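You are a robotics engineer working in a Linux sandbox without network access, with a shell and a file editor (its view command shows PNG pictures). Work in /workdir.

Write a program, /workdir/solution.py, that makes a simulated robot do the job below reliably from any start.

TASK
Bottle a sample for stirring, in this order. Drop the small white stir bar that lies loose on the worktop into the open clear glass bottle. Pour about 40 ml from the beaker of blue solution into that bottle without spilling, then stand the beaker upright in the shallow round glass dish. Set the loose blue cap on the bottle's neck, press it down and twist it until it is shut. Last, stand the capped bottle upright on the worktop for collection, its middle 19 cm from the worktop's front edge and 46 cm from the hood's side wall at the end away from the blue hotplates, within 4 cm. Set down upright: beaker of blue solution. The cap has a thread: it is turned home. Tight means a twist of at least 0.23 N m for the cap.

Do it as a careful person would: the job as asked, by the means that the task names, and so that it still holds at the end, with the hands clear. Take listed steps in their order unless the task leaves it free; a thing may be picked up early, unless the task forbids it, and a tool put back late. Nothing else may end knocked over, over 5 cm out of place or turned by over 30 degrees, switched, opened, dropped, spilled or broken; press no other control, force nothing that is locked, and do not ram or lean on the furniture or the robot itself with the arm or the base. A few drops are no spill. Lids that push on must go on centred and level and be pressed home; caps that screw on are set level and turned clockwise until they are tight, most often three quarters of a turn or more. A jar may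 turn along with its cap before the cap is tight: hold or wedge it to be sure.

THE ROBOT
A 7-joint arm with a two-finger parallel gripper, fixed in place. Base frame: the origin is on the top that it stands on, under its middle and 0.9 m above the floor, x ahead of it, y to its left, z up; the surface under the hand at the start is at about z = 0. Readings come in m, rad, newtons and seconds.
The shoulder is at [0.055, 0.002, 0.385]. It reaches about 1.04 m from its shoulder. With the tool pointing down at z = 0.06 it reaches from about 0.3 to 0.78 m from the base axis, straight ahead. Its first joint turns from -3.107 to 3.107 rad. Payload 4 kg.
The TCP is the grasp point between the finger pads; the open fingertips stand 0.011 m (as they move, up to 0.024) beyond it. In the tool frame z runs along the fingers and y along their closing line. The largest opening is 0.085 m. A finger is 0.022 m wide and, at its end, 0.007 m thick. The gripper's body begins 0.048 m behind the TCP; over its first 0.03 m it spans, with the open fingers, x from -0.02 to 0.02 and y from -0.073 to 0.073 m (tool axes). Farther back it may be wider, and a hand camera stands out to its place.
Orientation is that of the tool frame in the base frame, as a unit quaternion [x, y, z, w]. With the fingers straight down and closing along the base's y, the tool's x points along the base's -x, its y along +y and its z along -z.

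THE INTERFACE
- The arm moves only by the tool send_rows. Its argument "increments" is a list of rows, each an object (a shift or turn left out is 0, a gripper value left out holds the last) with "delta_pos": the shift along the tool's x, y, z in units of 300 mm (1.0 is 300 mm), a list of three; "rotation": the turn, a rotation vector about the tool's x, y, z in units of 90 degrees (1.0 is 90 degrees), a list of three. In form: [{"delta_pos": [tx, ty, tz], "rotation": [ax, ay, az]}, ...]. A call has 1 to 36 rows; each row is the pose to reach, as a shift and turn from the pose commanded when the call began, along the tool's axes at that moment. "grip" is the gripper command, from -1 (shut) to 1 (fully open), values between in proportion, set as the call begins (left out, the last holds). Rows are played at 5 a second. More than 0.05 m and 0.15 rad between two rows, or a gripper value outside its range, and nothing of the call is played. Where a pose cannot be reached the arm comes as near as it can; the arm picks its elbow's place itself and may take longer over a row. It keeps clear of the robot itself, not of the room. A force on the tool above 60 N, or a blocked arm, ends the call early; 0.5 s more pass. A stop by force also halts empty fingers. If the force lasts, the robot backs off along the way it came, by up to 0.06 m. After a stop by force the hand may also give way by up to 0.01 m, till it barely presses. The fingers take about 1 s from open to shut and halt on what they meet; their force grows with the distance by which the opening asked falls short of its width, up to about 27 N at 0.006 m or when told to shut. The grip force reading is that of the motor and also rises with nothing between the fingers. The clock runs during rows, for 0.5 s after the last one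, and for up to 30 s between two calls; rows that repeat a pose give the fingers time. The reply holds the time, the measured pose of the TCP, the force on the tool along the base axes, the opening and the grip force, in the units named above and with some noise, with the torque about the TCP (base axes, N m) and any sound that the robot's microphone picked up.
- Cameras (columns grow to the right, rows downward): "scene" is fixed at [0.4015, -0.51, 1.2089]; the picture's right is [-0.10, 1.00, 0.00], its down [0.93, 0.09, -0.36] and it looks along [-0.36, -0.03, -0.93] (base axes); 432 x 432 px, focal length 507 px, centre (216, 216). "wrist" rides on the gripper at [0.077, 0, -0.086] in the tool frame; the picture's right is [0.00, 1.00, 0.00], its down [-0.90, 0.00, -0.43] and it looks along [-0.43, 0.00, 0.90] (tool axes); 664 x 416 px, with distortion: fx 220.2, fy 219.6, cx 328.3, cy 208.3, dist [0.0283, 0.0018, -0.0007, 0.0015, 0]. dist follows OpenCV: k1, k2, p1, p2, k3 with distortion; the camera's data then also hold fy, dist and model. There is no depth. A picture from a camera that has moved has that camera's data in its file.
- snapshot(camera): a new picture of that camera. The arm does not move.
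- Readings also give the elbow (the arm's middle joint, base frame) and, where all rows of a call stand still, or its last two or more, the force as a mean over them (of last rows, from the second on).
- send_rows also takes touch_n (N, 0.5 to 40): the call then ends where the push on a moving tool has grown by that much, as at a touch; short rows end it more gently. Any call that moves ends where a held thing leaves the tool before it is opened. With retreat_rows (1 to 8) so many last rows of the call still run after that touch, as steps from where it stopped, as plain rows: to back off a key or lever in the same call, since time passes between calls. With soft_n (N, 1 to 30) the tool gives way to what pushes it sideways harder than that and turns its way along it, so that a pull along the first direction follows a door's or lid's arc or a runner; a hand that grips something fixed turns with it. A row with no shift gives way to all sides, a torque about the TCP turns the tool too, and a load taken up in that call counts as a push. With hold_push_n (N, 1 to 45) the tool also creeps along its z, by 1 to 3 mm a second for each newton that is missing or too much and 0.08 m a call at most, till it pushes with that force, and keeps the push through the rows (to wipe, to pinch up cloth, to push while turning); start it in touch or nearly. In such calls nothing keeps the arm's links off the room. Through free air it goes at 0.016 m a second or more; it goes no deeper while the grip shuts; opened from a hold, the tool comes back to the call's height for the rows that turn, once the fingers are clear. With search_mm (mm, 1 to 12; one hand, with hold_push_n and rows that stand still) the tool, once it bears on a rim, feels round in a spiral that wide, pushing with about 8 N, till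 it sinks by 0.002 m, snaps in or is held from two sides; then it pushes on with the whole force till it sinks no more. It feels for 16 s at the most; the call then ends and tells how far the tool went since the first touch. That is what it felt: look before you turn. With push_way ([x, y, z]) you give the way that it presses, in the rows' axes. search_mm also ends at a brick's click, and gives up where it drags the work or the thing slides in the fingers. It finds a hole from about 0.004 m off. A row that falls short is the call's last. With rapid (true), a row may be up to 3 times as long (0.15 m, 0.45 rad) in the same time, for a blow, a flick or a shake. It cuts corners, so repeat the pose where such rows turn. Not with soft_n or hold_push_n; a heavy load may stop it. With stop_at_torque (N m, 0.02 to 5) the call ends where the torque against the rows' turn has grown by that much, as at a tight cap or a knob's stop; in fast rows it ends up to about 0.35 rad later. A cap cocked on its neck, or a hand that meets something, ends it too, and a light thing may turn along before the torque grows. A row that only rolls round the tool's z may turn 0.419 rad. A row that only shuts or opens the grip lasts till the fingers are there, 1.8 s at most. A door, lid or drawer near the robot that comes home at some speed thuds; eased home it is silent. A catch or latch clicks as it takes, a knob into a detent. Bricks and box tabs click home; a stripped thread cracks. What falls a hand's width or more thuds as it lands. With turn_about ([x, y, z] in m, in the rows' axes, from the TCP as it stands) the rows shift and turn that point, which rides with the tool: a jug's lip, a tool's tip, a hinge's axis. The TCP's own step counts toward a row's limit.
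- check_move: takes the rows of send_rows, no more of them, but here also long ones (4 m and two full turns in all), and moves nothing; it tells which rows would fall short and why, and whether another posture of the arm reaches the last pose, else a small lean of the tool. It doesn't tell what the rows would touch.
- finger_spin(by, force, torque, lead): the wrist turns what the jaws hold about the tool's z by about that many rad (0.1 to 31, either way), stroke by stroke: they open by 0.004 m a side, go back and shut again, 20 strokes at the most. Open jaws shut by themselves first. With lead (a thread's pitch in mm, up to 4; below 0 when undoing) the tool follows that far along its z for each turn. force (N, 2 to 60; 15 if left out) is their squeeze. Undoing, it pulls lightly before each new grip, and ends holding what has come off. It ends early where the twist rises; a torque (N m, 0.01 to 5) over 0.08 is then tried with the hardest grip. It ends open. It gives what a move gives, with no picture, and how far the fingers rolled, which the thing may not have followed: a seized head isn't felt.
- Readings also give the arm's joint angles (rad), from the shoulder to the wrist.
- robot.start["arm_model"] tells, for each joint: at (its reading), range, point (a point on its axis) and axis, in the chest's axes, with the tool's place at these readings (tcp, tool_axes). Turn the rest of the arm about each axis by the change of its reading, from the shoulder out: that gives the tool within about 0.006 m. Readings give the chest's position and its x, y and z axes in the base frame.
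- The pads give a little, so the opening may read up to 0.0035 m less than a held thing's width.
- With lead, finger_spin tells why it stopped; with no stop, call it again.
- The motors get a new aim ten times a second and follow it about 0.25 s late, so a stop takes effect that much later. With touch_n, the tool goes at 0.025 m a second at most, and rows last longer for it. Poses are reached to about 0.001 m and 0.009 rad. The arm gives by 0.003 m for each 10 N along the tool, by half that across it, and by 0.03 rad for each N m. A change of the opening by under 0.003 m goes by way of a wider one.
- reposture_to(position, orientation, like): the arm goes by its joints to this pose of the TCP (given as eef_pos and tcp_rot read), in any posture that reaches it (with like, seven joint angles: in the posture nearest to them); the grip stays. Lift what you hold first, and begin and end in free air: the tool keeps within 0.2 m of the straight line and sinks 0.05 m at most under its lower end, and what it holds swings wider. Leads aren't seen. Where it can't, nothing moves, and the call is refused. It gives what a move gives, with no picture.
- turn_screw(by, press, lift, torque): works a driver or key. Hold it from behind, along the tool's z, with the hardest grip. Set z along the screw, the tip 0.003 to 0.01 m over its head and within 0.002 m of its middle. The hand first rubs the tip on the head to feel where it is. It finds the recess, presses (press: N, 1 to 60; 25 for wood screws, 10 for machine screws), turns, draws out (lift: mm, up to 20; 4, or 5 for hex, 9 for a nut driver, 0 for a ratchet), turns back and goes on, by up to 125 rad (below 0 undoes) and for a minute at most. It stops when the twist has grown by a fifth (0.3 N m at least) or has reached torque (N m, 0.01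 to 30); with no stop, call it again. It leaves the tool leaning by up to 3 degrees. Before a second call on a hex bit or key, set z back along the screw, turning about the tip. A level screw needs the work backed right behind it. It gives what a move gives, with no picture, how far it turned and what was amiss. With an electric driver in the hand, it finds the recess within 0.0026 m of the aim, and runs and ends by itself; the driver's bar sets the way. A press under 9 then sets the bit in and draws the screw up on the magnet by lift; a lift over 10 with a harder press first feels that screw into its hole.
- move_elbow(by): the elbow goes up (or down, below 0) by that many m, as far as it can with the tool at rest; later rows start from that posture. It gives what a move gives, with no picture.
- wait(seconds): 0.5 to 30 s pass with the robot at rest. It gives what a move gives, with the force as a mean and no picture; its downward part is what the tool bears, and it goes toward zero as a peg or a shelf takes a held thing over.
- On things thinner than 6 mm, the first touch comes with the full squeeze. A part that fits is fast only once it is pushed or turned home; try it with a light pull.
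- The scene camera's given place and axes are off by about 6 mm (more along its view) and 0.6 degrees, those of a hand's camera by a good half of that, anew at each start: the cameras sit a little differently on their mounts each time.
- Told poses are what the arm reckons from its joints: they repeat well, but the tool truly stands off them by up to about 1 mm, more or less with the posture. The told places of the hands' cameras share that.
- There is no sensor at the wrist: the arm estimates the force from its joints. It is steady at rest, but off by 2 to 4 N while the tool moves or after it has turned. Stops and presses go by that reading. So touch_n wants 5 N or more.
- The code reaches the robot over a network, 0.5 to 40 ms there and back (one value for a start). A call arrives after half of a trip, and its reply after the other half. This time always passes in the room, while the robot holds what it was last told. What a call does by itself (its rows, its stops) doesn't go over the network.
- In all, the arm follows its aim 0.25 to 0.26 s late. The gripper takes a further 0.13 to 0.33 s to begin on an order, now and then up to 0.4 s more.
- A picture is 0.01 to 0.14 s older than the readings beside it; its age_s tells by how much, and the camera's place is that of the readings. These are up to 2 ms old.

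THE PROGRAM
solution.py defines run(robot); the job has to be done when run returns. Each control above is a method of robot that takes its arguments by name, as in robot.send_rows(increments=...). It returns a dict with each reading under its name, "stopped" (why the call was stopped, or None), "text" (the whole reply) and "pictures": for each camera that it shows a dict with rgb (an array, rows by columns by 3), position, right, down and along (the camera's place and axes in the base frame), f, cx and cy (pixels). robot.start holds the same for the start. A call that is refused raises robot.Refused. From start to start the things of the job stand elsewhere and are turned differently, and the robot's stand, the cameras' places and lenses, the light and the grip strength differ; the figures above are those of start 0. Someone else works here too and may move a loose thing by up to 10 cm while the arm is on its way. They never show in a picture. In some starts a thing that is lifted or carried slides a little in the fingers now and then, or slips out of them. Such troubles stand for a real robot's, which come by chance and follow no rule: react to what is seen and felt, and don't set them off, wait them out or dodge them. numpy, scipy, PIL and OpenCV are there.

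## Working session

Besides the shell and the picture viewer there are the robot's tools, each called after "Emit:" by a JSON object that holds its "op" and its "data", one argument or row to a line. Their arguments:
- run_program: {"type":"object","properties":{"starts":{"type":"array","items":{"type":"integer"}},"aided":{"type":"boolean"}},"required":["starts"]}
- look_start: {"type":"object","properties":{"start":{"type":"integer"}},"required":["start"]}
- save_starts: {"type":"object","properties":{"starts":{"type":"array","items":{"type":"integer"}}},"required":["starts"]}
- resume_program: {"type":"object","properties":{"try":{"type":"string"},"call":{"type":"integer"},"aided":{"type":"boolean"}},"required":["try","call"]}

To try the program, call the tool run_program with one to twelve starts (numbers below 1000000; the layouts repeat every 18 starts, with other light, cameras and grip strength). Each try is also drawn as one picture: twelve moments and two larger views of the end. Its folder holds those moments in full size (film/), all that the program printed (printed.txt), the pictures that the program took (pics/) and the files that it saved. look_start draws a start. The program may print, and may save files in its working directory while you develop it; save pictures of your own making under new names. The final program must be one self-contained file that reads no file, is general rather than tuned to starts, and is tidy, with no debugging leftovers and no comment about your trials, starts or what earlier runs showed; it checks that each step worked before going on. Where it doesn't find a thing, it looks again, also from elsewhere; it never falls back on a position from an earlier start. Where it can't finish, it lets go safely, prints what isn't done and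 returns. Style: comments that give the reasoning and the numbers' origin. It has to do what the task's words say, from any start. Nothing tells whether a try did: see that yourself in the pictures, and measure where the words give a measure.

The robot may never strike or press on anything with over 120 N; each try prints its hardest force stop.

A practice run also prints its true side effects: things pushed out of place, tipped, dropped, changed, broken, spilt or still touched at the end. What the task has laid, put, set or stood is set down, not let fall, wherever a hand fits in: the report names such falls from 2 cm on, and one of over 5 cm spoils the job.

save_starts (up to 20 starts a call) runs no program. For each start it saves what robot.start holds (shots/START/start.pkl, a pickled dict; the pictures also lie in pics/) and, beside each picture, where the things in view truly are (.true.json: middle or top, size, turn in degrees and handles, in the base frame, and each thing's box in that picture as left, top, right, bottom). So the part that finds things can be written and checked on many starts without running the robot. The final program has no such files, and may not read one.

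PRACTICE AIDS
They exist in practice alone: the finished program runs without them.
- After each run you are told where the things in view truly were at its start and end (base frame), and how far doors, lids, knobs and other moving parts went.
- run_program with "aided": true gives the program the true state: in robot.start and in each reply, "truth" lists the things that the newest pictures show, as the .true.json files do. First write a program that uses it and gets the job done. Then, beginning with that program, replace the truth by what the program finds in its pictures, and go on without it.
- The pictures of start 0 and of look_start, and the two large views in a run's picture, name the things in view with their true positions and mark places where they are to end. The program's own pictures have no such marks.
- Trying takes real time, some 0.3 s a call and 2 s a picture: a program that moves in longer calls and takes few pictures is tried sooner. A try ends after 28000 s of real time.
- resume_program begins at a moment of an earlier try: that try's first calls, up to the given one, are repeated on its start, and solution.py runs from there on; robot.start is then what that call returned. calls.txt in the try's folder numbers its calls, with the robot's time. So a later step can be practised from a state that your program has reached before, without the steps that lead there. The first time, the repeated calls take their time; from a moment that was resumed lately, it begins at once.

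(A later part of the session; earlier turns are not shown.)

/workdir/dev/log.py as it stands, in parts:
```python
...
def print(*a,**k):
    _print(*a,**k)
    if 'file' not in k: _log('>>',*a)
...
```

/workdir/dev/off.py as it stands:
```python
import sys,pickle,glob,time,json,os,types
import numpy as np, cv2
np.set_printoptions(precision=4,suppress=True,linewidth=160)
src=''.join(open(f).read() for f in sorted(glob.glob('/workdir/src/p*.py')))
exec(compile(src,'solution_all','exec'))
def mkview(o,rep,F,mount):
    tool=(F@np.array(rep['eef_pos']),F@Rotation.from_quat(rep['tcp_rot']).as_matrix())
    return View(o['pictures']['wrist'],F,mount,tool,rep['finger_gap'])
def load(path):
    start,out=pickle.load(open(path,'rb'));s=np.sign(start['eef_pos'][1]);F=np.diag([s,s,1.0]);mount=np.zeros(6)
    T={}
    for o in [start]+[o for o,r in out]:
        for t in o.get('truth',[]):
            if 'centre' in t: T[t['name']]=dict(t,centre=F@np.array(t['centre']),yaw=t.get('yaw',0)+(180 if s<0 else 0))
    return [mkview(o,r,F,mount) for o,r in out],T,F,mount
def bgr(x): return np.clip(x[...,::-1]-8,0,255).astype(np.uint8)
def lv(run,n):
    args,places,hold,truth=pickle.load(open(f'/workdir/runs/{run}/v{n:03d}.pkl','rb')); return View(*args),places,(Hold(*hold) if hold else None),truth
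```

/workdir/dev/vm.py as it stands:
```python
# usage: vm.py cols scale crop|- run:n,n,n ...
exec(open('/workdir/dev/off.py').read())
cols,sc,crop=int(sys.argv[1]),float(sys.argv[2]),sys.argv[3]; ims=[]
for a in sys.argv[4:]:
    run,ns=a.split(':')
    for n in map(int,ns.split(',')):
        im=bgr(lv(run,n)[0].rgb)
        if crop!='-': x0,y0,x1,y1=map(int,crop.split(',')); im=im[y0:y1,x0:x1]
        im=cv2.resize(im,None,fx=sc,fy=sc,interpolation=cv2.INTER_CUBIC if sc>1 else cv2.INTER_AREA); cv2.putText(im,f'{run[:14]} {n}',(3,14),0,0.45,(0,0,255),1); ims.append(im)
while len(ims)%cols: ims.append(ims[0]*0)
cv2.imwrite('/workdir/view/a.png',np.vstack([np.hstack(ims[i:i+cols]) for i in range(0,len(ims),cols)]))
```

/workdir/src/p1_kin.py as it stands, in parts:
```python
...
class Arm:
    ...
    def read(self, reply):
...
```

Emit:
{"op": "run_program", "data": {
  "starts": [2,3,4,5,8,9],
  "aided": true
}}

```text
start 2: the simulator could not run this start; take another

start 3: the program ran to its end; ended at 477 s after 254 calls; force stops 0; side effects: none; picture: runs/022_start3/film.png
truly, at the start (base frame, m): long stir bar middle [0.136, 0.348, 0.005], turned -163.0 degrees; sample bottle middle [0.021, 0.503, 0.068], turned -109.0 degrees; beaker of blue solution middle [-0.077, 0.494, 0.038], turned 111.0 degrees; glass dish middle [0.007, 0.87, 0.007], turned 126.0 degrees; hood worktop front top [0.015, 0.41, 0.0], turned -90.0 degrees; conical flask middle [0.21, 0.38, 0.073], turned -90.0 degrees; lab beaker middle [0.21, 0.26, 0.048], turned -50.0 degrees
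truly, at the end (base frame, m): sample bottle middle [0.02, 0.604, 0.068], turned 2.0 degrees; beaker of blue solution middle [0.008, 0.869, 0.042], turned -59.0 degrees; glass dish middle [0.007, 0.87, 0.007], turned 127.0 degrees; hood worktop front top [0.015, 0.41, 0.0], turned -90.0 degrees; cap middle [0.02, 0.604, 0.129], turned -52.0 degrees; teaspoon middle [0.18, 0.75, 0.007], turned -85.0 degrees; conical flask middle [0.21, 0.38, 0.073], turned -90.0 degrees; digital scale tare button middle [0.174, 0.865, 0.019], slid to -0.0 (shut 0.0, open 0.002); sponge middle [0.325, 0.635, 0.016]; salt jar middle [0.31, 0.775, 0.047], turned -90.0 degrees; cork ring middle [0.335, 0.52, 0.015], turned -90.0 degrees; small funnel middle [0.33, 0.38, 0.048], turned -90.0 degrees; lab beaker middle [0.21, 0.26, 0.048], turned -50.0 degrees; bottle cap middle [0.45, 0.615, 0.127], turned -104.0 degrees; digital scale middle [0.26, 0.92, 0.009], turned -90.0 degrees
truly, parts that move: water valve turns from 0 (shut) to 180 (open) degrees: 0 at the start, 0 to 0 on the way, 0 at the end; digital scale tare button slides from 0 (shut) to 2 (open) mm: -0 at the start, -0 to -0 on the way, -0 at the end; hood fan switch turns from -11 (shut) to 11 (open) degrees: 11 at the start, 11 to 11 on the way, 11 at the end; hood light switch turns from -11 (shut) to 11 (open) degrees: 11 at the start, 11 to 11 on the way, 11 at the end; dial turns from 0 (shut) to 355 (open) degrees: 0 at the start, 0 to 0 on the way, 0 at the end; nitrogen valve turns from 0 (shut) to 180 (open) degrees: 0 at the start, 0 to 0 on the way, 0 at the end
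Next: drop the stir bar into the bottle.
Next: pour 40 ml into the bottle.
Trouble: there is no clear way to the bottle with the beaker.
Next: pour 40 ml into the bottle.
Next: stand the beaker in the dish.
Next: set the cap on the bottle.
Next: tighten the cap.
Next: stand the bottle at its place.
Done, with 42 ml poured.
clock 476.8 looks 60 real 814 cpu 53

start 4: the program ran to its end; ended at 335 s after 186 calls; force stops 0; side effects: none; picture: runs/022_start4/film.png
truly, at the start (base frame, m): long stir bar middle [-0.01, 0.355, 0.005], turned -154.0 degrees; sample bottle middle [0.022, 0.483, 0.068], turned 29.0 degrees; beaker of blue solution middle [0.055, 0.814, 0.038], turned -81.0 degrees; glass dish middle [-0.061, 0.796, 0.007], turned 148.0 degrees; hood worktop front top [0.015, 0.41, 0.0], turned -90.0 degrees
truly, at the end (base frame, m): sample bottle middle [0.022, 0.605, 0.068], turned 140.0 degrees; beaker of blue solution middle [-0.062, 0.795, 0.042], turned -120.0 degrees; glass dish middle [-0.061, 0.796, 0.007], turned 148.0 degrees; hood worktop front top [0.015, 0.41, 0.0], turned -90.0 degrees; cap middle [0.022, 0.605, 0.129], turned -51.0 degrees; teaspoon middle [0.18, 0.75, 0.007], turned -85.0 degrees; conical flask middle [0.21, 0.38, 0.073], turned -90.0 degrees; digital scale tare button middle [0.174, 0.865, 0.019], slid to -0.0 (shut 0.0, open 0.002); salt jar middle [0.31, 0.775, 0.047], turned -90.0 degrees; cork ring middle [0.335, 0.52, 0.015], turned -90.0 degrees; small funnel middle [0.33, 0.38, 0.048], turned -90.0 degrees; lab beaker middle [0.21, 0.26, 0.048], turned -50.0 degrees; bottle cap middle [0.45, 0.615, 0.127], turned -104.0 degrees; digital scale middle [0.26, 0.92, 0.009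], turned -90.0 degrees
truly, parts that move: water valve turns from 0 (shut) to 180 (open) degrees: 0 at the start, 0 to 0 on the way, 0 at the end; digital scale tare button slides from 0 (shut) to 2 (open) mm: -0 at the start, -0 to -0 on the way, -0 at the end; hood fan switch turns from -11 (shut) to 11 (open) degrees: 11 at the start, 11 to 11 on the way, 11 at the end; hood light switch turns from -11 (shut) to 11 (open) degrees: 11 at the start, 11 to 11 on the way, 11 at the end; dial turns from 0 (shut) to 355 (open) degrees: 0 at the start, 0 to 0 on the way, 0 at the end; nitrogen valve turns from 0 (shut) to 180 (open) degrees: 0 at the start, 0 to 0 on the way, 0 at the end
Next: drop the stir bar into the bottle.
Next: pour 40 ml into the bottle.
Next: stand the beaker in the dish.
Next: set the cap on the bottle.
Next: tighten the cap.
Next: stand the bottle at its place.
Done, with 42 ml poured.
clock 335.2 looks 43 real 612 cpu 34

start 5: the program ran to its end; ended at 1025 s after 512 calls; force stops 0; side effects: stir bar does not stay where it was left; picture: runs/022_start5/film.png
truly, at the start (base frame, m): long stir bar middle [0.039, -0.286, 0.005], turned -37.0 degrees; sample bottle middle [0.009, -0.49, 0.068], turned 158.0 degrees; beaker of blue solution middle [-0.097, -0.801, 0.038], turned 88.0 degrees; glass dish middle [0.03, -0.797, 0.007], turned 43.0 degrees; hood worktop front top [-0.015, -0.41, 0.0], turned 90.0 degrees
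truly, at the end (base frame, m): sample bottle middle [-0.02, -0.602, 0.068], turned -74.0 degrees; beaker of blue solution middle [0.03, -0.798, 0.042], turned 30.0 degrees; glass dish middle [0.03, -0.797, 0.007], turned 43.0 degrees; hood worktop front top [-0.015, -0.41, 0.0], turned 90.0 degrees; cap middle [-0.02, -0.602, 0.129], turned -34.0 degrees; teaspoon middle [-0.18, -0.75, 0.007], turned 95.0 degrees; conical flask middle [-0.21, -0.38, 0.073], turned 90.0 degrees; jar lid middle [-0.31, -0.775, 0.09], turned 90.0 degrees; digital scale tare button middle [-0.174, -0.865, 0.019], slid to -0.0 (shut 0.0, open 0.002); sponge middle [-0.325, -0.635, 0.016]; salt jar middle [-0.31, -0.775, 0.047], turned 90.0 degrees; cork ring middle [-0.335, -0.52, 0.015], turned 90.0 degrees; small funnel middle [-0.33, -0.38, 0.048], turned 90.0 degrees; lab beaker middle [-0.21, -0.26, 0.048], turned 130.0 degrees; bottle cap middle [-0.45, -0.615, 0.127], turned 76.0 degrees; digital scale middle [-0.26, -0.92, 0.009], turned 90.0 degrees
truly, parts that move: water valve turns from 0 (shut) to 180 (open) degrees: 0 at the start, 0 to 0 on the way, 0 at the end; digital scale tare button slides from 0 (shut) to 2 (open) mm: -0 at the start, -0 to -0 on the way, -0 at the end; dial turns from 0 (shut) to 355 (open) degrees: 0 at the start, 0 to 0 on the way, 0 at the end; nitrogen valve turns from 0 (shut) to 180 (open) degrees: 0 at the start, 0 to 0 on the way, 0 at the end; hood fan switch turns from -11 (shut) to 11 (open) degrees: 11 at the start, 11 to 11 on the way, 11 at the end; hood light switch turns from -11 (shut) to 11 (open) degrees: 11 at the start, 11 to 11 on the way, 11 at the end
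Next: drop the stir bar into the bottle.
Trouble: the bottle is not where it was.
Next: drop the stir bar into the bottle.
Trouble: the bottle is not where it was.
Next: drop the stir bar into the bottle.
Trouble: the bottle is not where it was.
Next: drop the stir bar into the bottle.
Trouble: the bar does not show in the bottle.
Next: pour 40 ml into the bottle.
Next: stand the beaker in the dish.
Next: set the cap on the bottle.
Trouble: the cap does not go down over the neck.
Next: set the cap on the bottle.
Trouble: the cap does not go down over the neck.
Next: set the cap on the bottle.
Next: tighten the cap.
Next: stand the bottle at its place.
Done, with 40 ml poured.
clock 1025.1 looks 151 real 1763 cpu 155

start 8: the program ran to its end; ended at 387 s after 201 calls; force stops 0; side effects: none; picture: runs/022_start8/film.png
truly, at the start (base frame, m): long stir bar middle [0.0, 0.289, 0.005], turned -51.0 degrees; sample bottle middle [0.031, 0.51, 0.068], turned -71.0 degrees; beaker of blue solution middle [-0.046, 0.715, 0.038], turned 78.0 degrees; glass dish middle [0.057, 0.827, 0.007], turned 14.0 degrees; hood worktop front top [0.015, 0.41, 0.0], turned -90.0 degrees
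truly, at the end (base frame, m): sample bottle middle [0.02, 0.604, 0.068], turned 40.0 degrees; beaker of blue solution middle [0.057, 0.827, 0.042], turned -60.0 degrees; glass dish middle [0.057, 0.827, 0.007], turned 14.0 degrees; hood worktop front top [0.015, 0.41, 0.0], turned -90.0 degrees; cap middle [0.02, 0.604, 0.129], turned -51.0 degrees; teaspoon middle [0.18, 0.75, 0.007], turned -85.0 degrees; conical flask middle [0.21, 0.38, 0.073], turned -90.0 degrees; digital scale tare button middle [0.174, 0.865, 0.019], slid to -0.0 (shut 0.0, open 0.002); cork ring middle [0.335, 0.52, 0.015], turned -90.0 degrees; small funnel middle [0.33, 0.38, 0.048], turned -90.0 degrees; lab beaker middle [0.21, 0.26, 0.048], turned -50.0 degrees; digital scale middle [0.26, 0.92, 0.009], turned -90.0 degrees
truly, parts that move: water valve turns from 0 (shut) to 180 (open) degrees: 0 at the start, 0 to 0 on the way, 0 at the end; digital scale tare button slides from 0 (shut) to 2 (open) mm: -0 at the start, -0 to -0 on the way, -0 at the end; hood fan switch turns from -11 (shut) to 11 (open) degrees: 11 at the start, 11 to 11 on the way, 11 at the end; hood light switch turns from -11 (shut) to 11 (open) degrees: 11 at the start, 11 to 11 on the way, 11 at the end; dial turns from 0 (shut) to 355 (open) degrees: 0 at the start, 0 to 0 on the way, 0 at the end; nitrogen valve turns from 0 (shut) to 180 (open) degrees: 0 at the start, 0 to 0 on the way, 0 at the end
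Next: drop the stir bar into the bottle.
Next: pour 40 ml into the bottle.
Next: stand the beaker in the dish.
Next: set the cap on the bottle.
Next: tighten the cap.
Next: stand the bottle at its place.
Done, with 42 ml poured.
clock 386.5 looks 45 real 684 cpu 41

start 9: the program ran to its end; ended at 812 s after 436 calls; force stops 0; side effects: none; picture: runs/022_start9/film.png
truly, at the start (base frame, m): long stir bar middle [-0.042, 0.43, 0.005], turned 139.0 degrees; sample bottle middle [0.004, 0.521, 0.068], turned -77.0 degrees; beaker of blue solution middle [0.101, 0.506, 0.038], turned -7.0 degrees; glass dish middle [0.038, 0.781, 0.007], turned 53.0 degrees; hood worktop front top [0.015, 0.41, 0.0], turned -90.0 degrees; conical flask middle [0.21, 0.38, 0.073], turned -90.0 degrees; small funnel middle [0.33, 0.38, 0.048], turned -90.0 degrees; lab beaker middle [0.21, 0.26, 0.048], turned -50.0 degrees; test tube middle [0.458, 0.408, 0.079], turned 107.0 degrees; test tube middle [0.458, 0.469, 0.079], turned 119.0 degrees; test tube middle [0.454, 0.499, 0.079], turned 158.0 degrees; measuring cylinder middle [0.47, 0.27, 0.125], turned -90.0 degrees; test tube middle [0.488, 0.378, 0.079], turned 144.0 degrees; test tube middle [0.49, 0.438, 0.079], turned 108.0 degrees; test tube middle [0.454, 0.529, 0.079], turned 158.0 degrees; bottle cap middle [0.45, 0.615, 0.127], turned -104.0 degrees
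truly, at the end (base frame, m): sample bottle middle [0.023, 0.605, 0.068], turned 32.0 degrees; beaker of blue solution middle [0.039, 0.782, 0.042], turned -69.0 degrees; glass dish middle [0.038, 0.781, 0.007], turned 53.0 degrees; hood worktop front top [0.015, 0.41, 0.0], turned -90.0 degrees; cap middle [0.023, 0.605, 0.129], turned -52.0 degrees; teaspoon middle [0.18, 0.75, 0.007], turned -85.0 degrees; conical flask middle [0.21, 0.38, 0.073], turned -90.0 degrees; digital scale tare button middle [0.174, 0.865, 0.019], slid to -0.0 (shut 0.0, open 0.002); cork ring middle [0.335, 0.52, 0.015], turned -90.0 degrees; small funnel middle [0.33, 0.38, 0.048], turned -90.0 degrees; lab beaker middle [0.21, 0.26, 0.048], turned -50.0 degrees; digital scale middle [0.26, 0.92, 0.009], turned -90.0 degrees
truly, parts that move: water valve turns from 0 (shut) to 180 (open) degrees: 0 at the start, 0 to 0 on the way, 0 at the end; digital scale tare button slides from 0 (shut) to 2 (open) mm: -0 at the start, -0 to -0 on the way, -0 at the end; hood fan switch turns from -11 (shut) to 11 (open) degrees: 11 at the start, 11 to 11 on the way, 11 at the end; dial turns from 0 (shut) to 355 (open) degrees: 0 at the start, 0 to 0 on the way, 0 at the end; nitrogen valve turns from 0 (shut) to 180 (open) degrees: 0 at the start, 0 to 0 on the way, 0 at the end
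Next: drop the stir bar into the bottle.
Trouble: the bar does not show in the bottle.
Next: pour 40 ml into the bottle.
Next: stand the beaker in the dish.
Trouble: the beaker's rim does not show where the hand should hold it.
Next: stand the beaker in the dish.
Trouble: the beaker bears on something higher than the dish's floor.
Next: stand the beaker in the dish.
Trouble: the beaker bears on something higher than the dish's floor.
Next: stand the beaker in the dish.
Next: set the cap on the bottle.
Trouble: the cap does not go down over the neck.
Next: set the cap on the bottle.
Next: tighten the cap.
Next: stand the bottle at its place.
Done, with 41 ml poured.
clock 811.6 looks 119 real 1268 cpu 130
```

```bash
cd /workdir; for s in 3 4 5 8 9; do echo == $s; grep -h "END stroke" runs/022_start$s/log.txt | cut -c11-32 | tr '\n' ';'; echo; grep -o "REL.*" runs/022_start$s/log.txt | uniq | tr '\n' ';'; echo; grep "END gauge" runs/022_start$s/log.txt | cut -c10-15| tr '\n' ';'; echo; done; sed -n '/Next: drop/,/Trouble/p' runs/022_start5/log.txt | head -70 | cut -c1-190
```

```text
== 3
 sunk 2.10 twist 0.05 ; sunk 1.90 twist 0.08 ; sunk 1.10 twist 0.36 ; sunk -0.20 twist 0.48;
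REL 341 z 0.203;REL 341 z 0.133;REL 151 z 0.132;REL 320 z 0.13;REL 53 z 0.129;REL 54 z 0.129;
 73.2 ; 74.1 ; 73.5 ; 31.1 ;
== 4
 sunk 2.00 twist 0.09 ; sunk 1.40 twist -0.14; sunk 0.80 twist 0.44 ; sunk -0.20 twist 0.63;
REL 119 z 0.202;REL 120 z 0.133;REL 289 z 0.132;REL 99 z 0.13;REL 191 z 0.129;
 77.2 ; 72.2 ; 35.6 ;
== 5
 sunk 2.00 twist 0.24 ; sunk 1.60 twist -0.01; sunk 0.90 twist 0.45 ; sunk 0.30 twist 0.48 ;
REL 68 z 0.202;REL 307 z 0.202;REL 248 z 0.202;REL 248 z 0.133;REL 57 z 0.132;REL 227 z 0.13;REL 320 z 0.129;
 72.8 ; 73.2 ; 32.8 ;
== 8
 sunk 2.20 twist 0.14 ; sunk 2.10 twist -0.00; sunk 1.00 twist 0.54 ; sunk 0.10 twist 0.26 ;
REL 19 z 0.202;REL 19 z 0.133;REL 189 z 0.132;REL 359 z 0.13;REL 91 z 0.129;
 74.6 ; 73.3 ; 33.1 ;
== 9
 sunk 2.00 twist 0.07 ; sunk 2.00 twist 0.10 ; sunk 1.30 twist 0.42 ; sunk -0.20 twist 0.57;
REL 13 z 0.203;REL 13 z 0.202;REL 13 z 0.133;REL 183 z 0.132;REL 353 z 0.13;REL 84 z 0.129;
 71.5 ; 72.2 ; 31.0 ;
>> Next: drop the stir bar into the bottle.
CALL approach ['bar']
CALL plan []
END plan cost 0.0014 2.2s
  74.9 [-0.033, 0.2805, 0.2151] az-37 l12 gap 0.0851 ff 0.0 F [-1.0, 1.3, -3.2] Tz -0.2
  75.9 [-0.0331, 0.2806, 0.2151] az-37 l12 gap 0.0851 ff 0.2 F [-0.6, 1.7, -2.7] Tz -0.23
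  77.6 [-0.0332, 0.2805, 0.2151] az-37 l12 gap 0.0304 ff 0.0 F [-0.9, 2.8, -2.2] Tz -0.17
CALL undisturbed ['bar']
LOOK 13 beaker[1, -1] dish[2, -1] bottle[1, 0] cap[0, 0] bar[0, -1]
END undisturbed True 0.6s
  80.4 [-0.0329, 0.2807, 0.0881] az-37 l12 gap 0.0304 ff 0.1 F [-1.8, 2.8, -0.7] Tz -0.13
LOOK 14 beaker[1, -1] dish[2, -1] bottle[1, 0] cap[0, 0] bar[0, 0]
CALL sight ['bar']
END sight ([-0.038, 0.2847, 0.007], np.float32(0.55)) 0.2s
END approach  3.1s
CALL feel_down [10]
  83.9 [-0.0318, 0.2802, 0.0281] az-37 l12 gap 0.0304 ff 0.1 F [0.5, -2.2, 0.0] Tz 0.12
END feel_down -0.000149518368947648 0.0s
  85.5 [-0.0319, 0.2802, 0.0285] az-37 l12 gap 0.0095 ff 42.1 F [-1.7, -2.4, -0.2] Tz 0.07
  88.2 [-0.0317, 0.2795, 0.2147] az-37 l12 gap 0.0095 ff 41.8 F [0.1, -2.2, -1.3] Tz -0.09
CALL bring ['bottle']
CALL plan []
END plan cost 0.0000 0.0s
  92.0 [-0.2346, 0.489, 0.2147] az-0 l72 gap 0.0095 ff 41.2 F [3.3, -1.9, -2.5] Tz 0.18
CALL undisturbed ['bottle']
LOOK 15 beaker[1, -1] dish[2, -1] bottle[1, 0] cap[0, 0] HELD [0.7, 0.0, 1.4] yaw -3.0/180 tilt 60/60
CALL seek ['bottle']
  93.2 [-0.2346, 0.4898, 0.2146] az-0 l72 gap 0.0095 ff 41.8 F [2.8, -0.6, -2.5] Tz 0.01
  94.2 [-0.2341, 0.4896, 0.2351] az-0 l72 gap 0.0095 ff 41.1 F [2.5, 2.4, -1.1] Tz -0.45
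LOOK 16 beaker[1, -1] dish[2, -1] bottle[1, 0] cap[0, 0] HELD [0.2, -0.3, 1.8] yaw -3.0/180 tilt 60/60
  95.9 [-0.1648, 0.4897, 0.2348] az-1 l72 gap 0.0095 ff 41.9 F [2.3, -0.5, -2.0] Tz -0.15
LOOK 17 beaker[1, -1] dish[2, -1] bottle[1, 0] cap[0, 0] HELD [0.5, -0.3, 1.5] yaw -3.0/180 tilt 60/60
  97.9 [-0.2346, 0.4192, 0.2352] az-1 l72 gap 0.0095 ff 42.2 F [3.5, 3.7, -2.7] Tz -0.55
LOOK 18 beaker[1, -1] dish[2, -1] bottle[1, 0] cap[0, 0] HELD [0.7, 0.2, 1.9] yaw -3.0/180 tilt 60/60
  100.4 [-0.1648, 0.5594, 0.2349] az-1 l72 gap 0.0095 ff 41.6 F [3.1, -1.5, -2.6] Tz -0.07
LOOK 19 beaker[1, -1] dish[2, -1] bottle[1, 0] cap[0, 0] HELD [0.5, 0.4, 1.6] yaw -3.0/180 tilt 60/60
  102.8 [-0.1645, 0.4191, 0.2345] az-1 l72 gap 0.0095 ff 41.4 F [3.0, 0.0, -4.1] Tz -0.04
LOOK 20 beaker[1, -1] dish[2, -1] bottle[1, 0] cap[0, 0] HELD [-0.3, 0.1, 1.2] yaw -3.0/180 tilt 60/60
  105.3 [-0.3038, 0.4196, 0.2349] az-1 l72 gap 0.0095 ff 41.9 F [3.2, 0.7, -2.1] Tz -0.11
LOOK 21 beaker[1, -1] dish[2, -1] bottle[1, 0] cap[0, 0] HELD [0.5, -0.4, 1.6] yaw -3.0/180 tilt 60/60
>> Trouble: the bottle is not where it was.
>> Next: drop the stir bar into the bottle.
CALL approach ['bar']
CALL plan []
END plan cost 0.0014 2.6s
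  195.1 [-0.034, 0.2787, 0.2148] az-30 l12 gap 0.0851 ff 0.1 F [-1.3, 2.9, 1.1] Tz 0.08
  196.0 [-0.034, 0.2788, 0.2148] az-30 l12 gap 0.0851 ff 0.0 F [-1.1, 3.3, 1.4] Tz 0.07
  197.5 [-0.0337, 0.2787, 0.2148] az-30 l12 gap 0.0301 ff 0.1 F [-1.5, 2.6, 0.5] Tz 0.21
CALL undisturbed ['bar']
LOOK 34 beaker[1, -1] dish[1, -1] bottle[1, 0] cap[1, -1] bar[0, -2]
END undisturbed True 0.7s
  200.4 [-0.0323, 0.2794, 0.0881] az-30 l12 gap 0.0301 ff 0.0 F [0.0, 3.7, 0.4] Tz 0.17
LOOK 35 beaker[1, -1] dish[1, -1] bottle[1, 0] cap[1, -1] bar[0, -1]
CALL sight ['bar']
END sight ([-0.0391, 0.2828, 0.007], np.float32(0.62)) 0.1s
END approach  4.0s
CALL feel_down [10]
  203.9 [-0.0324, 0.2788, 0.0282] az-30 l12 gap 0.0301 ff 0.1 F [-1.2, -0.7, 2.5] Tz -0.09
END feel_down -4.9518368947648606e-05 0.0s
  205.4 [-0.0325, 0.2788, 0.0282] az-30 l12 gap 0.0091 ff 41.6 F [-0.7, -1.3, 2.0] Tz -0.02
  208.2 [-0.0319, 0.2788, 0.2153] az-30 l12 gap 0.0091 ff 42.1 F [-1.1, -2.2, -1.0] Tz -0.21
CALL bring ['bottle']
CALL plan []
END plan cost 0.0000 0.0s
  211.9 [-0.2341, 0.4891, 0.2147] az0 l72 gap 0.0091 ff 41.4 F [3.6, -0.5, -1.1] Tz -0.12
CALL undisturbed ['bottle']
LOOK 36 beaker[1, -1] dish[1, -1] bottle[1, 0] cap[1, -1] HELD [0.2, 0.1, 1.5] yaw 1.0/-180 tilt 63/60
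CALL seek ['bottle']
  213.2 [-0.2342, 0.4891, 0.2149] az0 l72 gap 0.0091 ff 41.7 F [2.4, -0.6, -1.0] Tz -0.13
  214.2 [-0.2344, 0.4899, 0.2347] az0 l72 gap 0.0091 ff 41.6 F [1.9, 2.3, -2.3] Tz -0.41
```

```bash
cd /workdir && python3 dev/vm.py 2 0.8 - 022_start5:15,16,17,18; grep -n "Trouble\|Next" runs/022_start5/log.txt; awk 'NR>=1' runs/022_start5/log.txt | sed -n '/does not show in the bottle/q;p' | tail -42 | cut -c1-200
```

```text
30:>> Next: drop the stir bar into the bottle.
70:>> Trouble: the bottle is not where it was.
116:>> Next: drop the stir bar into the bottle.
154:>> Trouble: the bottle is not where it was.
202:>> Next: drop the stir bar into the bottle.
243:>> Trouble: the bottle is not where it was.
288:>> Next: drop the stir bar into the bottle.
335:>> Trouble: the bar does not show in the bottle.
367:>> Next: pour 40 ml into the bottle.
411:>> Next: stand the beaker in the dish.
436:>> Next: set the cap on the bottle.
472:>> Trouble: the cap does not go down over the neck.
518:>> Next: set the cap on the bottle.
555:>> Trouble: the cap does not go down over the neck.
602:>> Next: set the cap on the bottle.
639:>> Next: tighten the cap.
764:>> Next: stand the bottle at its place.
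  431.2 [-0.0479, 0.2858, 0.2152] az151 l-12 gap 0.0851 ff 0.0 F [7.6, 0.9, 6.6] Tz -0.07
  432.9 [-0.0479, 0.2858, 0.2152] az151 l-12 gap 0.0301 ff 0.0 F [7.7, 0.1, 6.3] Tz -0.12
CALL undisturbed ['bar']
LOOK 75 beaker[0, -2] dish[2, -1] bottle[1, 0] cap[1, 0] bar[0, -1]
END undisturbed True 0.5s
  435.6 [-0.0484, 0.2871, 0.0879] az151 l-12 gap 0.0301 ff 0.1 F [7.4, 0.4, 9.8] Tz 0.1
LOOK 76 beaker[0, -2] dish[2, -1] bottle[1, 0] cap[1, 0] bar[0, 0]
CALL sight ['bar']
END sight ([-0.0412, 0.2833, 0.007], 1.0) 0.2s
END approach  3.9s
CALL feel_down [10]
  439.2 [-0.0485, 0.2877, 0.0282] az151 l-12 gap 0.0301 ff 0.0 F [0.9, 1.6, 2.1] Tz -0.04
END feel_down -4.9518368947648606e-05 0.0s
  440.8 [-0.0485, 0.2876, 0.0282] az151 l-12 gap 0.0091 ff 42.1 F [0.9, 1.9, 2.2] Tz -0.01
  443.5 [-0.0488, 0.2878, 0.215] az151 l-12 gap 0.0091 ff 42.3 F [1.2, 3.0, -1.6] Tz -0.22
CALL bring ['bottle']
CALL plan []
END plan cost 0.0000 0.1s
  449.9 [-0.1256, 0.4894, 0.215] az0 l48 gap 0.0091 ff 42.4 F [-2.1, 1.9, -8.9] Tz -0.38
CALL undisturbed ['bottle']
LOOK 77 beaker[0, -2] dish[2, -1] bottle[1, 0] cap[1, 0] HELD [0.5, 0.4, 1.2] yaw 180.0/-180 tilt 63/60
END undisturbed True 0.3s
END bring  0.4s
  452.6 [-0.0235, 0.4897, 0.1873] az0 l48 gap 0.0091 ff 41.5 F [-3.0, 0.5, -7.5] Tz -0.22
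CALL feel_down [10]
  454.1 [-0.0239, 0.4898, 0.1672] az-0 l48 gap 0.0091 ff 41.5 F [-1.5, 1.1, 0.6] Tz -0.17
END feel_down -0.0001918780468254111 0.0s
  455.2 [-0.024, 0.4897, 0.1672] az0 l48 gap 0.022 ff 0.0 F [-1.2, 1.1, 1.3] Tz -0.14 heard: thud
  456.6 [-0.0238, 0.4895, 0.2151] az-0 l48 gap 0.022 ff 0.1 F [0.1, 0.9, -1.6] Tz -0.42
  458.3 [-0.024, 0.4895, 0.2149] az-0 l48 gap 0.0851 ff 0.0 F [1.2, 0.9, -1.4] Tz -0.38
  459.9 [-0.0932, 0.4902, 0.2096] az0 l40 gap 0.0851 ff 0.1 F [1.1, 1.6, -0.6] Tz -0.18
LOOK 78 beaker[0, -2] dish[2, -1] bottle[-1, 0] cap[1, 0]
  461.4 [-0.1037, 0.447, 0.2098] az-0 l40 gap 0.0851 ff 0.1 F [-0.9, 1.5, 0.4] Tz -0.37
LOOK 79 beaker[0, -2] dish[2, -1] bottle[-1, 0] cap[1, 0]
  463.4 [-0.1036, 0.5322, 0.2097] az-0 l40 gap 0.0851 ff 0.1 F [-0.1, -2.3, 1.6] Tz 0.08
LOOK 80 beaker[0, -2] dish[2, -1] bottle[-1, 0] cap[1, 0]
  464.8 [-0.1332, 0.4898, 0.21] az-0 l40 gap 0.0851 ff 0.0 F [1.5, 1.3, -1.7] Tz -0.3
LOOK 81 beaker[0, -2] dish[2, -1] bottle[-1, 0] cap[1, 0]
  466.5 [-0.0712, 0.474, 0.21] az-0 l40 gap 0.0851 ff 0.1 F [-2.9, 2.1, 0.0] Tz -0.55
LOOK 82 beaker[0, -2] dish[2, -1] bottle[-1, 0] cap[1, 0]
  467.8 [-0.0707, 0.5054, 0.2095] az-0 l40 gap 0.0851 ff 0.0 F [0.7, -2.6, 0.6] Tz 0.04
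LOOK 83 beaker[0, -2] dish[2, -1] bottle[-1, 0] cap[1, 0]
```

View /workdir/view/a.png

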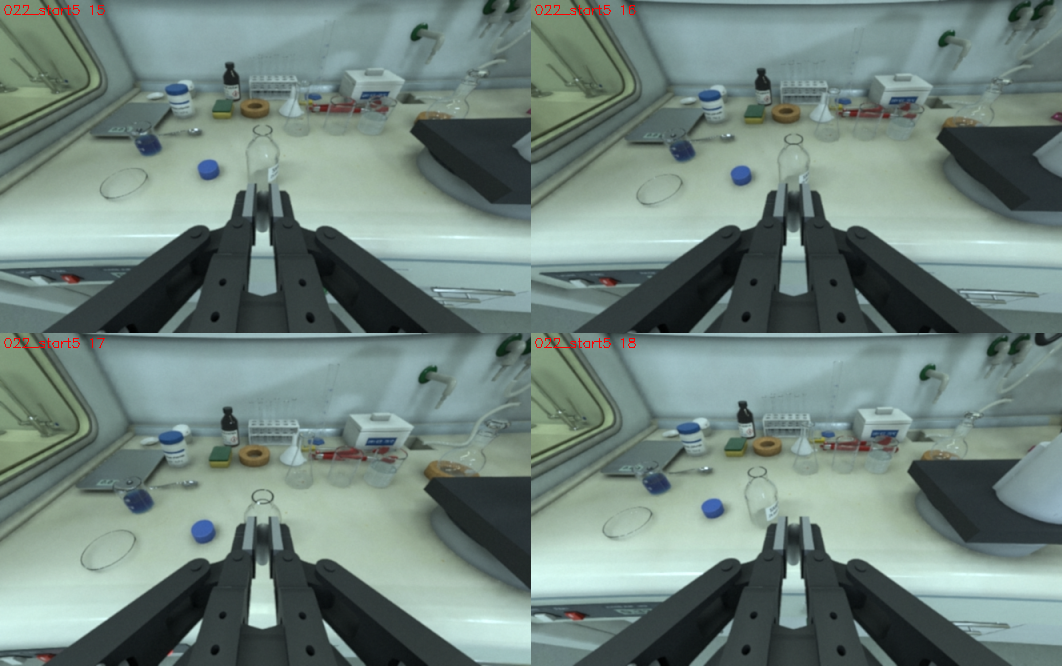

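```bash
cd /workdir && sed -n '70,84p;452,474p;534,556p;618,638p' runs/022_start5/log.txt | cut -c1-230; cat > /tmp/a.py <<'EOF'
exec(open('/workdir/dev/off.py').read())
import glob
for f in sorted(glob.glob(f'runs/022_start5/v*.pkl')):
    T=pickle.load(open(f,'rb'))[3]
    if 'long stir bar' in T:
        t=T['long stir bar']; s=(t['centre'],t['yaw'],t['tilt'])
        if s!=globals().get('last'): print(f[-7:-4],s)
        last=s
EOF
python3 /tmp/a.py
```

```text
>> Trouble: the bottle is not where it was.
CALL empty_hand []
  106.4 [-0.3044, 0.4197, 0.2152] az1 l72 gap 0.0095 ff 42.3 F [1.5, -0.7, -1.3] Tz -0.01
CALL plan []
END plan cost 0.0003 1.2s
  111.5 [-0.0318, 0.2804, 0.2165] az-30 l12 gap 0.0095 ff 41.4 F [-1.5, -0.3, -1.6] Tz -0.12
  112.5 [-0.032, 0.2806, 0.2164] az-30 l12 gap 0.0095 ff 41.8 F [-0.4, -0.5, -1.7] Tz -0.11
  115.0 [-0.0312, 0.2802, 0.0545] az-30 l12 gap 0.0095 ff 41.6 F [0.0, -2.6, -1.5] Tz -0.14
CALL feel_down [6, 0.012]
  118.6 [-0.0313, 0.2803, 0.029] az-30 l12 gap 0.0095 ff 41.7 F [-1.9, 2.5, 2.9] Tz 0.22 stopped in row 15: the force on the tool changed by as much as was asked; the commanded pose now lies on the row's line, as far along as the 
END feel_down 0.0007504816310523361 0.0s
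CALL release []
  119.9 [-0.0313, 0.2803, 0.0289] az-30 l12 gap 0.0304 ff 0.1 F [-2.0, 2.2, 2.5] Tz 0.18
  122.7 [-0.0314, 0.2798, 0.2146] az-30 l12 gap 0.0301 ff 0.1 F [-2.7, 0.6, 0.1] Tz 0.13
END release  0.0s
END feel_down 0.00020000000000000226 0.0s
  592.9 [0.0096, 0.6191, 0.0263] az-0 l-0 gap 0.0469 ff 40.2 F [0.7, 1.8, 0.9] Tz -0.12
  595.6 [0.0104, 0.6193, 0.2148] az-0 l-0 gap 0.0469 ff 40.2 F [0.0, 1.6, 0.7] Tz 0.06
CALL bring ['bottle']
CALL plan []
END plan cost 0.0000 0.0s
  598.0 [-0.0446, 0.4896, 0.2156] az-0 l-0 gap 0.0469 ff 40.2 F [1.3, 1.1, -0.7] Tz 0.06
CALL undisturbed ['bottle']
LOOK 110 dish[0, -1] bottle[1, 0] beaker[-1, -1] HELD [0.3, 0.6, 0.6] yaw 90.0/180 tilt 0/0 REL 68 z 0.202
END undisturbed True 0.3s
END bring  0.3s
  599.5 [-0.008, 0.4896, 0.2151] az-0 l-0 gap 0.0469 ff 40.0 F [-1.9, 0.6, 0.6] Tz 0.04
  600.8 [-0.008, 0.4903, 0.1707] az-0 l-0 gap 0.0469 ff 40.2 F [-0.1, 2.7, 1.7] Tz -0.05
CALL feel_down [6, 0.012]
  602.9 [-0.0083, 0.4897, 0.1624] az-0 l-0 gap 0.0469 ff 40.1 F [0.9, -2.6, -0.9] Tz 0.1 stopped in row 8: the force on the tool changed by as much as was asked; the commanded pose now lies on the row's line, as far along as the t
  603.8 [-0.0069, 0.4897, 0.1655] az-0 l-0 gap 0.0469 ff 40.5 F [0.0, -1.0, -4.2] Tz -0.09
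  605.2 [-0.007, 0.4898, 0.1627] az-0 l-0 gap 0.0469 ff 40.8 F [1.1, 0.0, 1.2] Tz 0.25 stopped in row 4: the force on the tool changed by as much as was asked; the commanded pose now lies on the row's line, as far along as the too
END feel_down 0.01670000000000002 0.0s
  622.4 [-0.0075, 0.4898, 0.1629] az1 l0 gap 0.0469 ff 40.4 F [-0.1, -1.1, 9.1] Tz 0.32 the tool went since the first touch: [0.0004, 0.0003, 0.0003]
  623.7 [-0.0083, 0.4898, 0.2119] az-0 l0 gap 0.0469 ff 40.1 F [-0.9, 1.6, 0.8] Tz 0.16
>> Trouble: the cap does not go down over the neck.
CALL empty_hand []
  624.6 [-0.0082, 0.4898, 0.2145] az-0 l0 gap 0.0469 ff 40.5 F [-0.2, -1.0, -0.4] Tz 0.07
  710.7 [0.011, 0.6198, 0.0258] az0 l0 gap 0.0665 ff 0.1 F [-3.0, -0.2, 0.2] Tz -0.14
END feel_down -0.0001999999999999988 0.0s
  712.6 [0.011, 0.6198, 0.026] az0 l0 gap 0.0469 ff 40.7 F [-2.7, -0.0, 0.8] Tz -0.15
  715.3 [0.0108, 0.6199, 0.2151] az0 l0 gap 0.0469 ff 40.1 F [-2.9, -0.1, -1.7] Tz -0.15
CALL bring ['bottle']
CALL plan []
END plan cost 0.0010 0.1s
  720.4 [0.0099, 0.4584, 0.2149] az120 l-0 gap 0.0469 ff 40.2 F [3.3, 2.0, 3.9] Tz 0.15
CALL undisturbed ['bottle']
LOOK 125 beaker[-1, 0] dish[2, -2] bottle[2, 0] HELD [-0.1, 0.4, -0.1] yaw -150.0/-60 tilt 0/0 REL 307 z 0.202
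END undisturbed True 0.2s
END bring  0.4s
  721.8 [-0.0084, 0.491, 0.2151] az120 l-0 gap 0.0469 ff 40.5 F [3.4, -0.5, 2.6] Tz -0.05
  723.1 [-0.0086, 0.4908, 0.1711] az120 l-0 gap 0.0469 ff 41.2 F [3.8, 0.4, 5.8] Tz 0.14
CALL feel_down [6, 0.012]
  725.0 [-0.0087, 0.4913, 0.162] az120 l-0 gap 0.0469 ff 40.3 F [-1.8, 0.7, 1.6] Tz -0.1 stopped in row 7: the force on the tool changed by as much as was asked; the commanded pose now lies on the row's line, as far along as the t
  726.0 [-0.0079, 0.4905, 0.1649] az120 l0 gap 0.0469 ff 40.6 F [-0.4, 0.6, -0.9] Tz -0.1
  727.3 [-0.0081, 0.4903, 0.1622] az120 l0 gap 0.0469 ff 40.8 F [-0.2, -1.2, 1.4] Tz 0.07 stopped in row 4: the force on the tool changed by as much as was asked; the commanded pose now lies on the row's line, as far along as the 
END feel_down 0.01620000000000002 0.0s
  744.4 [-0.0073, 0.4923, 0.1625] az121 l0 gap 0.0469 ff 40.5 F [-0.7, -1.6, 8.6] Tz 0.09 the tool went since the first touch: [-0.001, -0.0014, 0.0005]
  745.8 [-0.0089, 0.4902, 0.2117] az120 l0 gap 0.0469 ff 40.5 F [0.6, -1.9, -1.2] Tz 0.0
>> Trouble: the cap does not go down over the neck.
CALL empty_hand []
  830.7 [0.0121, 0.6183, 0.0251] az-0 l-0 gap 0.0665 ff 0.2 F [-2.0, -1.0, 3.9] Tz 0.11
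END feel_down -0.000899999999999998 0.0s
  832.6 [0.0121, 0.6182, 0.0258] az-0 l-0 gap 0.0469 ff 41.4 F [-0.9, -1.8, 2.1] Tz 0.02
  835.3 [0.0118, 0.6178, 0.2147] az-0 l-0 gap 0.0469 ff 40.8 F [0.2, -1.2, 0.1] Tz 0.06
CALL bring ['bottle']
CALL plan []
END plan cost 0.0005 0.1s
  838.3 [-0.0274, 0.4592, 0.215] az60 l-0 gap 0.0469 ff 41.4 F [3.8, 1.6, 3.1] Tz 0.16
CALL undisturbed ['bottle']
LOOK 140 beaker[0, 0] dish[2, -1] bottle[1, 0] HELD [0.6, 1.2, 0.0] yaw -90.0/-120 tilt 0/0 REL 248 z 0.202
END undisturbed True 0.2s
END bring  0.3s
  839.7 [-0.0089, 0.4912, 0.2148] az60 l-0 gap 0.0469 ff 40.7 F [2.5, -1.5, 3.6] Tz 0.1
  841.1 [-0.009, 0.4905, 0.1708] az60 l-0 gap 0.0469 ff 40.6 F [3.1, -0.3, 4.9] Tz 0.04
CALL feel_down [6, 0.012]
  844.8 [-0.0093, 0.4912, 0.1462] az60 l-0 gap 0.0469 ff 41.0 F [-0.9, 1.0, 0.8] Tz 0.09 stopped in row 16: the force on the tool changed by as much as was asked; the commanded pose now lies on the row's line, as far along as the 
END feel_down 0.00020000000000000573 0.0s
CALL release []
  846.0 [-0.0093, 0.4911, 0.1461] az60 l-0 gap 0.0655 ff 0.0 F [-0.9, 0.6, 0.4] Tz 0.09
  847.5 [-0.0095, 0.491, 0.2151] az60 l-0 gap 0.0655 ff 0.1 F [0.0, 0.1, -3.3] Tz 0.1
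END release  0.0s
001 ([0.039, -0.286, 0.005], -37.0, 0)
015 ([0.219, -0.489, 0.195], -3.0, 60)
016 ([0.218, -0.49, 0.215], -3.0, 60)
017 ([0.149, -0.49, 0.215], -3.0, 60)
018 ([0.219, -0.419, 0.215], -3.0, 60)
019 ([0.149, -0.559, 0.215], -3.0, 60)
020 ([0.148, -0.419, 0.215], -3.0, 60)
021 ([0.288, -0.42, 0.215], -3.0, 60)
022 ([0.04, -0.284, 0.005], -31.0, 22)
036 ([0.218, -0.489, 0.195], 1.0, 63)
037 ([0.219, -0.49, 0.215], 0.0, 63)
038 ([0.148, -0.49, 0.215], 0.0, 63)
039 ([0.219, -0.42, 0.216], 0.0, 63)
040 ([0.148, -0.56, 0.215], 0.0, 63)
041 ([0.148, -0.42, 0.216], 0.0, 63)
042 ([0.04, -0.283, 0.005], -30.0, 22)
056 ([0.218, -0.49, 0.196], 1.0, 62)
057 ([0.218, -0.49, 0.216], 1.0, 62)
058 ([0.148, -0.49, 0.216], 0.0, 62)
059 ([0.218, -0.42, 0.216], 0.0, 62)
060 ([0.148, -0.56, 0.216], 0.0, 62)
061 ([0.148, -0.42, 0.216], 0.0, 62)
062 ([0.288, -0.42, 0.216], 0.0, 62)
063 ([0.041, -0.283, 0.005], -30.0, 22)
077 ([0.11, -0.489, 0.195], 180.0, 63)
078 ([0.016, -0.487, 0.01], 166.0, 112)
103 ([0.006, -0.473, 0.01], -179.0, 22)
106 ([0.005, -0.471, 0.01], -171.0, 158)
110 ([0.003, -0.47, 0.01], -166.0, 158)
111 ([0.004, -0.47, 0.01], -167.0, 158)
126 ([0.004, -0.471, 0.01], -167.0, 158)
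141 ([0.005, -0.479, 0.01], -168.0, 158)
143 ([-0.003, -0.482, 0.01], -172.0, 158)
145 ([-0.003, -0.484, 0.01], -177.0, 158)
147 ([0.012, -0.477, 0.01], 45.0, 22)
149 ([0.001, -0.488, 0.01], -95.0, 158)
151 ([-0.034, -0.6, 0.01], -95.0, 158)
```

```bash
cd /workdir && grep -n "Trouble\|Next\|HELD\|gauge\|went since\|feel_down [0-9-]" runs/022_start9/log.txt | cut -c1-170 | grep -v "CALL" | sed -n '1,75p'
```

```text
31:>> Next: drop the stir bar into the bottle.
49:END feel_down 0.0002460192198520117 0.0s
57:LOOK 15 beaker[2, 1] dish[1, 1] bottle[1, 0] cap[1, 1] HELD [0.1, -0.0, -0.1] yaw -180.0/-0 tilt 63/60
63:END feel_down 0.0001267415063495314 0.0s
73:>> Trouble: the bar does not show in the bottle.
104:>> Next: pour 40 ml into the bottle.
121:END feel_down -0.0001999999999999988 0.0s
125:LOOK 33 dish[1, 1] bottle[1, 1] cap[0, 1] HELD [1.6, -0.7, 0.0] yaw -8.0/172 tilt 0/0
126:END gauge 71.5 0.1s
132:LOOK 34 dish[1, 1] bottle[1, 1] cap[0, 1] HELD [1.9, -0.3, 1.2] yaw 0.0/180 tilt 0/0
137:LOOK 35 dish[1, 1] bottle[2, 0] cap[0, 1] HELD [1.5, 0.8, 1.1] yaw 0.0/180 tilt 0/0
138:END gauge 72.2 0.1s
140:LOOK 36 dish[1, 1] bottle[2, 0] cap[0, 1] HELD [0.3, 0.5, 2.0] yaw 0.0/-180 tilt 44/44
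141:LOOK 37 dish[1, 1] bottle[0, 1] cap[0, 1] HELD [0.3, 0.5, 2.0] yaw 0.0/-180 tilt 44/44
146:LOOK 38 dish[1, 1] bottle[0, 1] cap[0, 1] HELD [1.8, 0.5, 3.0] yaw 0.0/180 tilt 2/0
147:END gauge 31.0 0.1s
148:>> Next: stand the beaker in the dish.
154:LOOK 39 dish[1, 1] bottle[0, 1] cap[0, 1] HELD [0.7, -0.4, 3.4] yaw -31.0/150 tilt 2/0
157:LOOK 40 dish[2, -1] bottle[0, 1] cap[0, 1] HELD [0.7, -0.4, 3.4] yaw -31.0/150 tilt 2/0
158:>> Trouble: the beaker's rim does not show where the hand should hold it.
170:END feel_down 0.0037257000093791487 0.0s
206:>> Next: stand the beaker in the dish.
222:END feel_down -0.00020000000000000573 0.0s
230:LOOK 55 dish[1, 0] bottle[1, 1] cap[1, 1] HELD [0.6, -1.3, 1.3] yaw -66.0/120 tilt 0/0
233:LOOK 56 dish[1, 1] bottle[1, 1] cap[1, 1] HELD [0.6, -1.3, 0.3] yaw -66.0/120 tilt 0/0
240:END feel_down 0.010905546770297342 0.0s
242:>> Trouble: the beaker bears on something higher than the dish's floor.
254:END feel_down 0.010505546770297344 0.0s
290:>> Next: stand the beaker in the dish.
306:END feel_down -6.938893903907228e-18 0.0s
314:LOOK 71 dish[1, 1] bottle[1, 0] cap[1, 0] HELD [0.2, -0.8, 0.9] yaw -60.0/120 tilt 0/0
317:LOOK 72 dish[1, 1] bottle[1, 0] cap[1, 0] HELD [1.2, -0.8, 0.9] yaw -60.0/120 tilt 0/0
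324:END feel_down 0.01239854046027692 0.0s
326:>> Trouble: the beaker bears on something higher than the dish's floor.
338:END feel_down 0.011398540460276926 0.0s
375:>> Next: stand the beaker in the dish.
391:END feel_down -0.00010000000000000286 0.0s
399:LOOK 87 dish[1, 1] bottle[1, 1] cap[1, 1] HELD [-0.0, -1.8, 0.6] yaw -68.0/120 tilt 0/0
402:LOOK 88 dish[2, 1] bottle[1, 1] cap[1, 1] HELD [1.0, -1.8, 1.6] yaw -68.0/120 tilt 0/0
409:END feel_down 0.004576053819635183 0.0s
420:>> Next: set the cap on the bottle.
436:END feel_down 0.00040000000000000105 0.0s
444:LOOK 93 dish[2, 1] bottle[1, 1] beaker[2, -1] HELD [-0.2, -0.1, 0.1] yaw -90.0/60 tilt 0/0 REL 13 z 0.203
453:END feel_down 0.01620000000000002 0.0s
454:  521.9 [0.0048, 0.5211, 0.1621] az59 l0 gap 0.0467 ff 23.6 F [0.3, -0.8, 7.5] Tz 0.02 the tool went since the first touch: [0.0, -0.0005, 0.0]
456:>> Trouble: the cap does not go down over the neck.
466:END feel_down 0.0010000000000000009 0.0s
502:>> Next: set the cap on the bottle.
518:END feel_down -0.0003999999999999976 0.0s
526:LOOK 108 beaker[1, 0] dish[2, 1] bottle[2, 1] HELD [-0.0, 0.6, -0.4] yaw -90.0/60 tilt 0/0 REL 13 z 0.202
533:END feel_down 0.00010000000000001674 0.0s
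538:>> Next: tighten the cap.
557:END feel_down -7.232253903813324e-05 0.0s
589:END feel_down -0.00017232253903814998 0.0s
621:END feel_down 2.767746096185575e-05 0.0s
653:END feel_down -0.0009723225390381451 0.0s
666:>> Next: stand the bottle at its place.
682:END feel_down -9.999999999998899e-05 0.0s
692:END feel_down 0.0 0.0s
```

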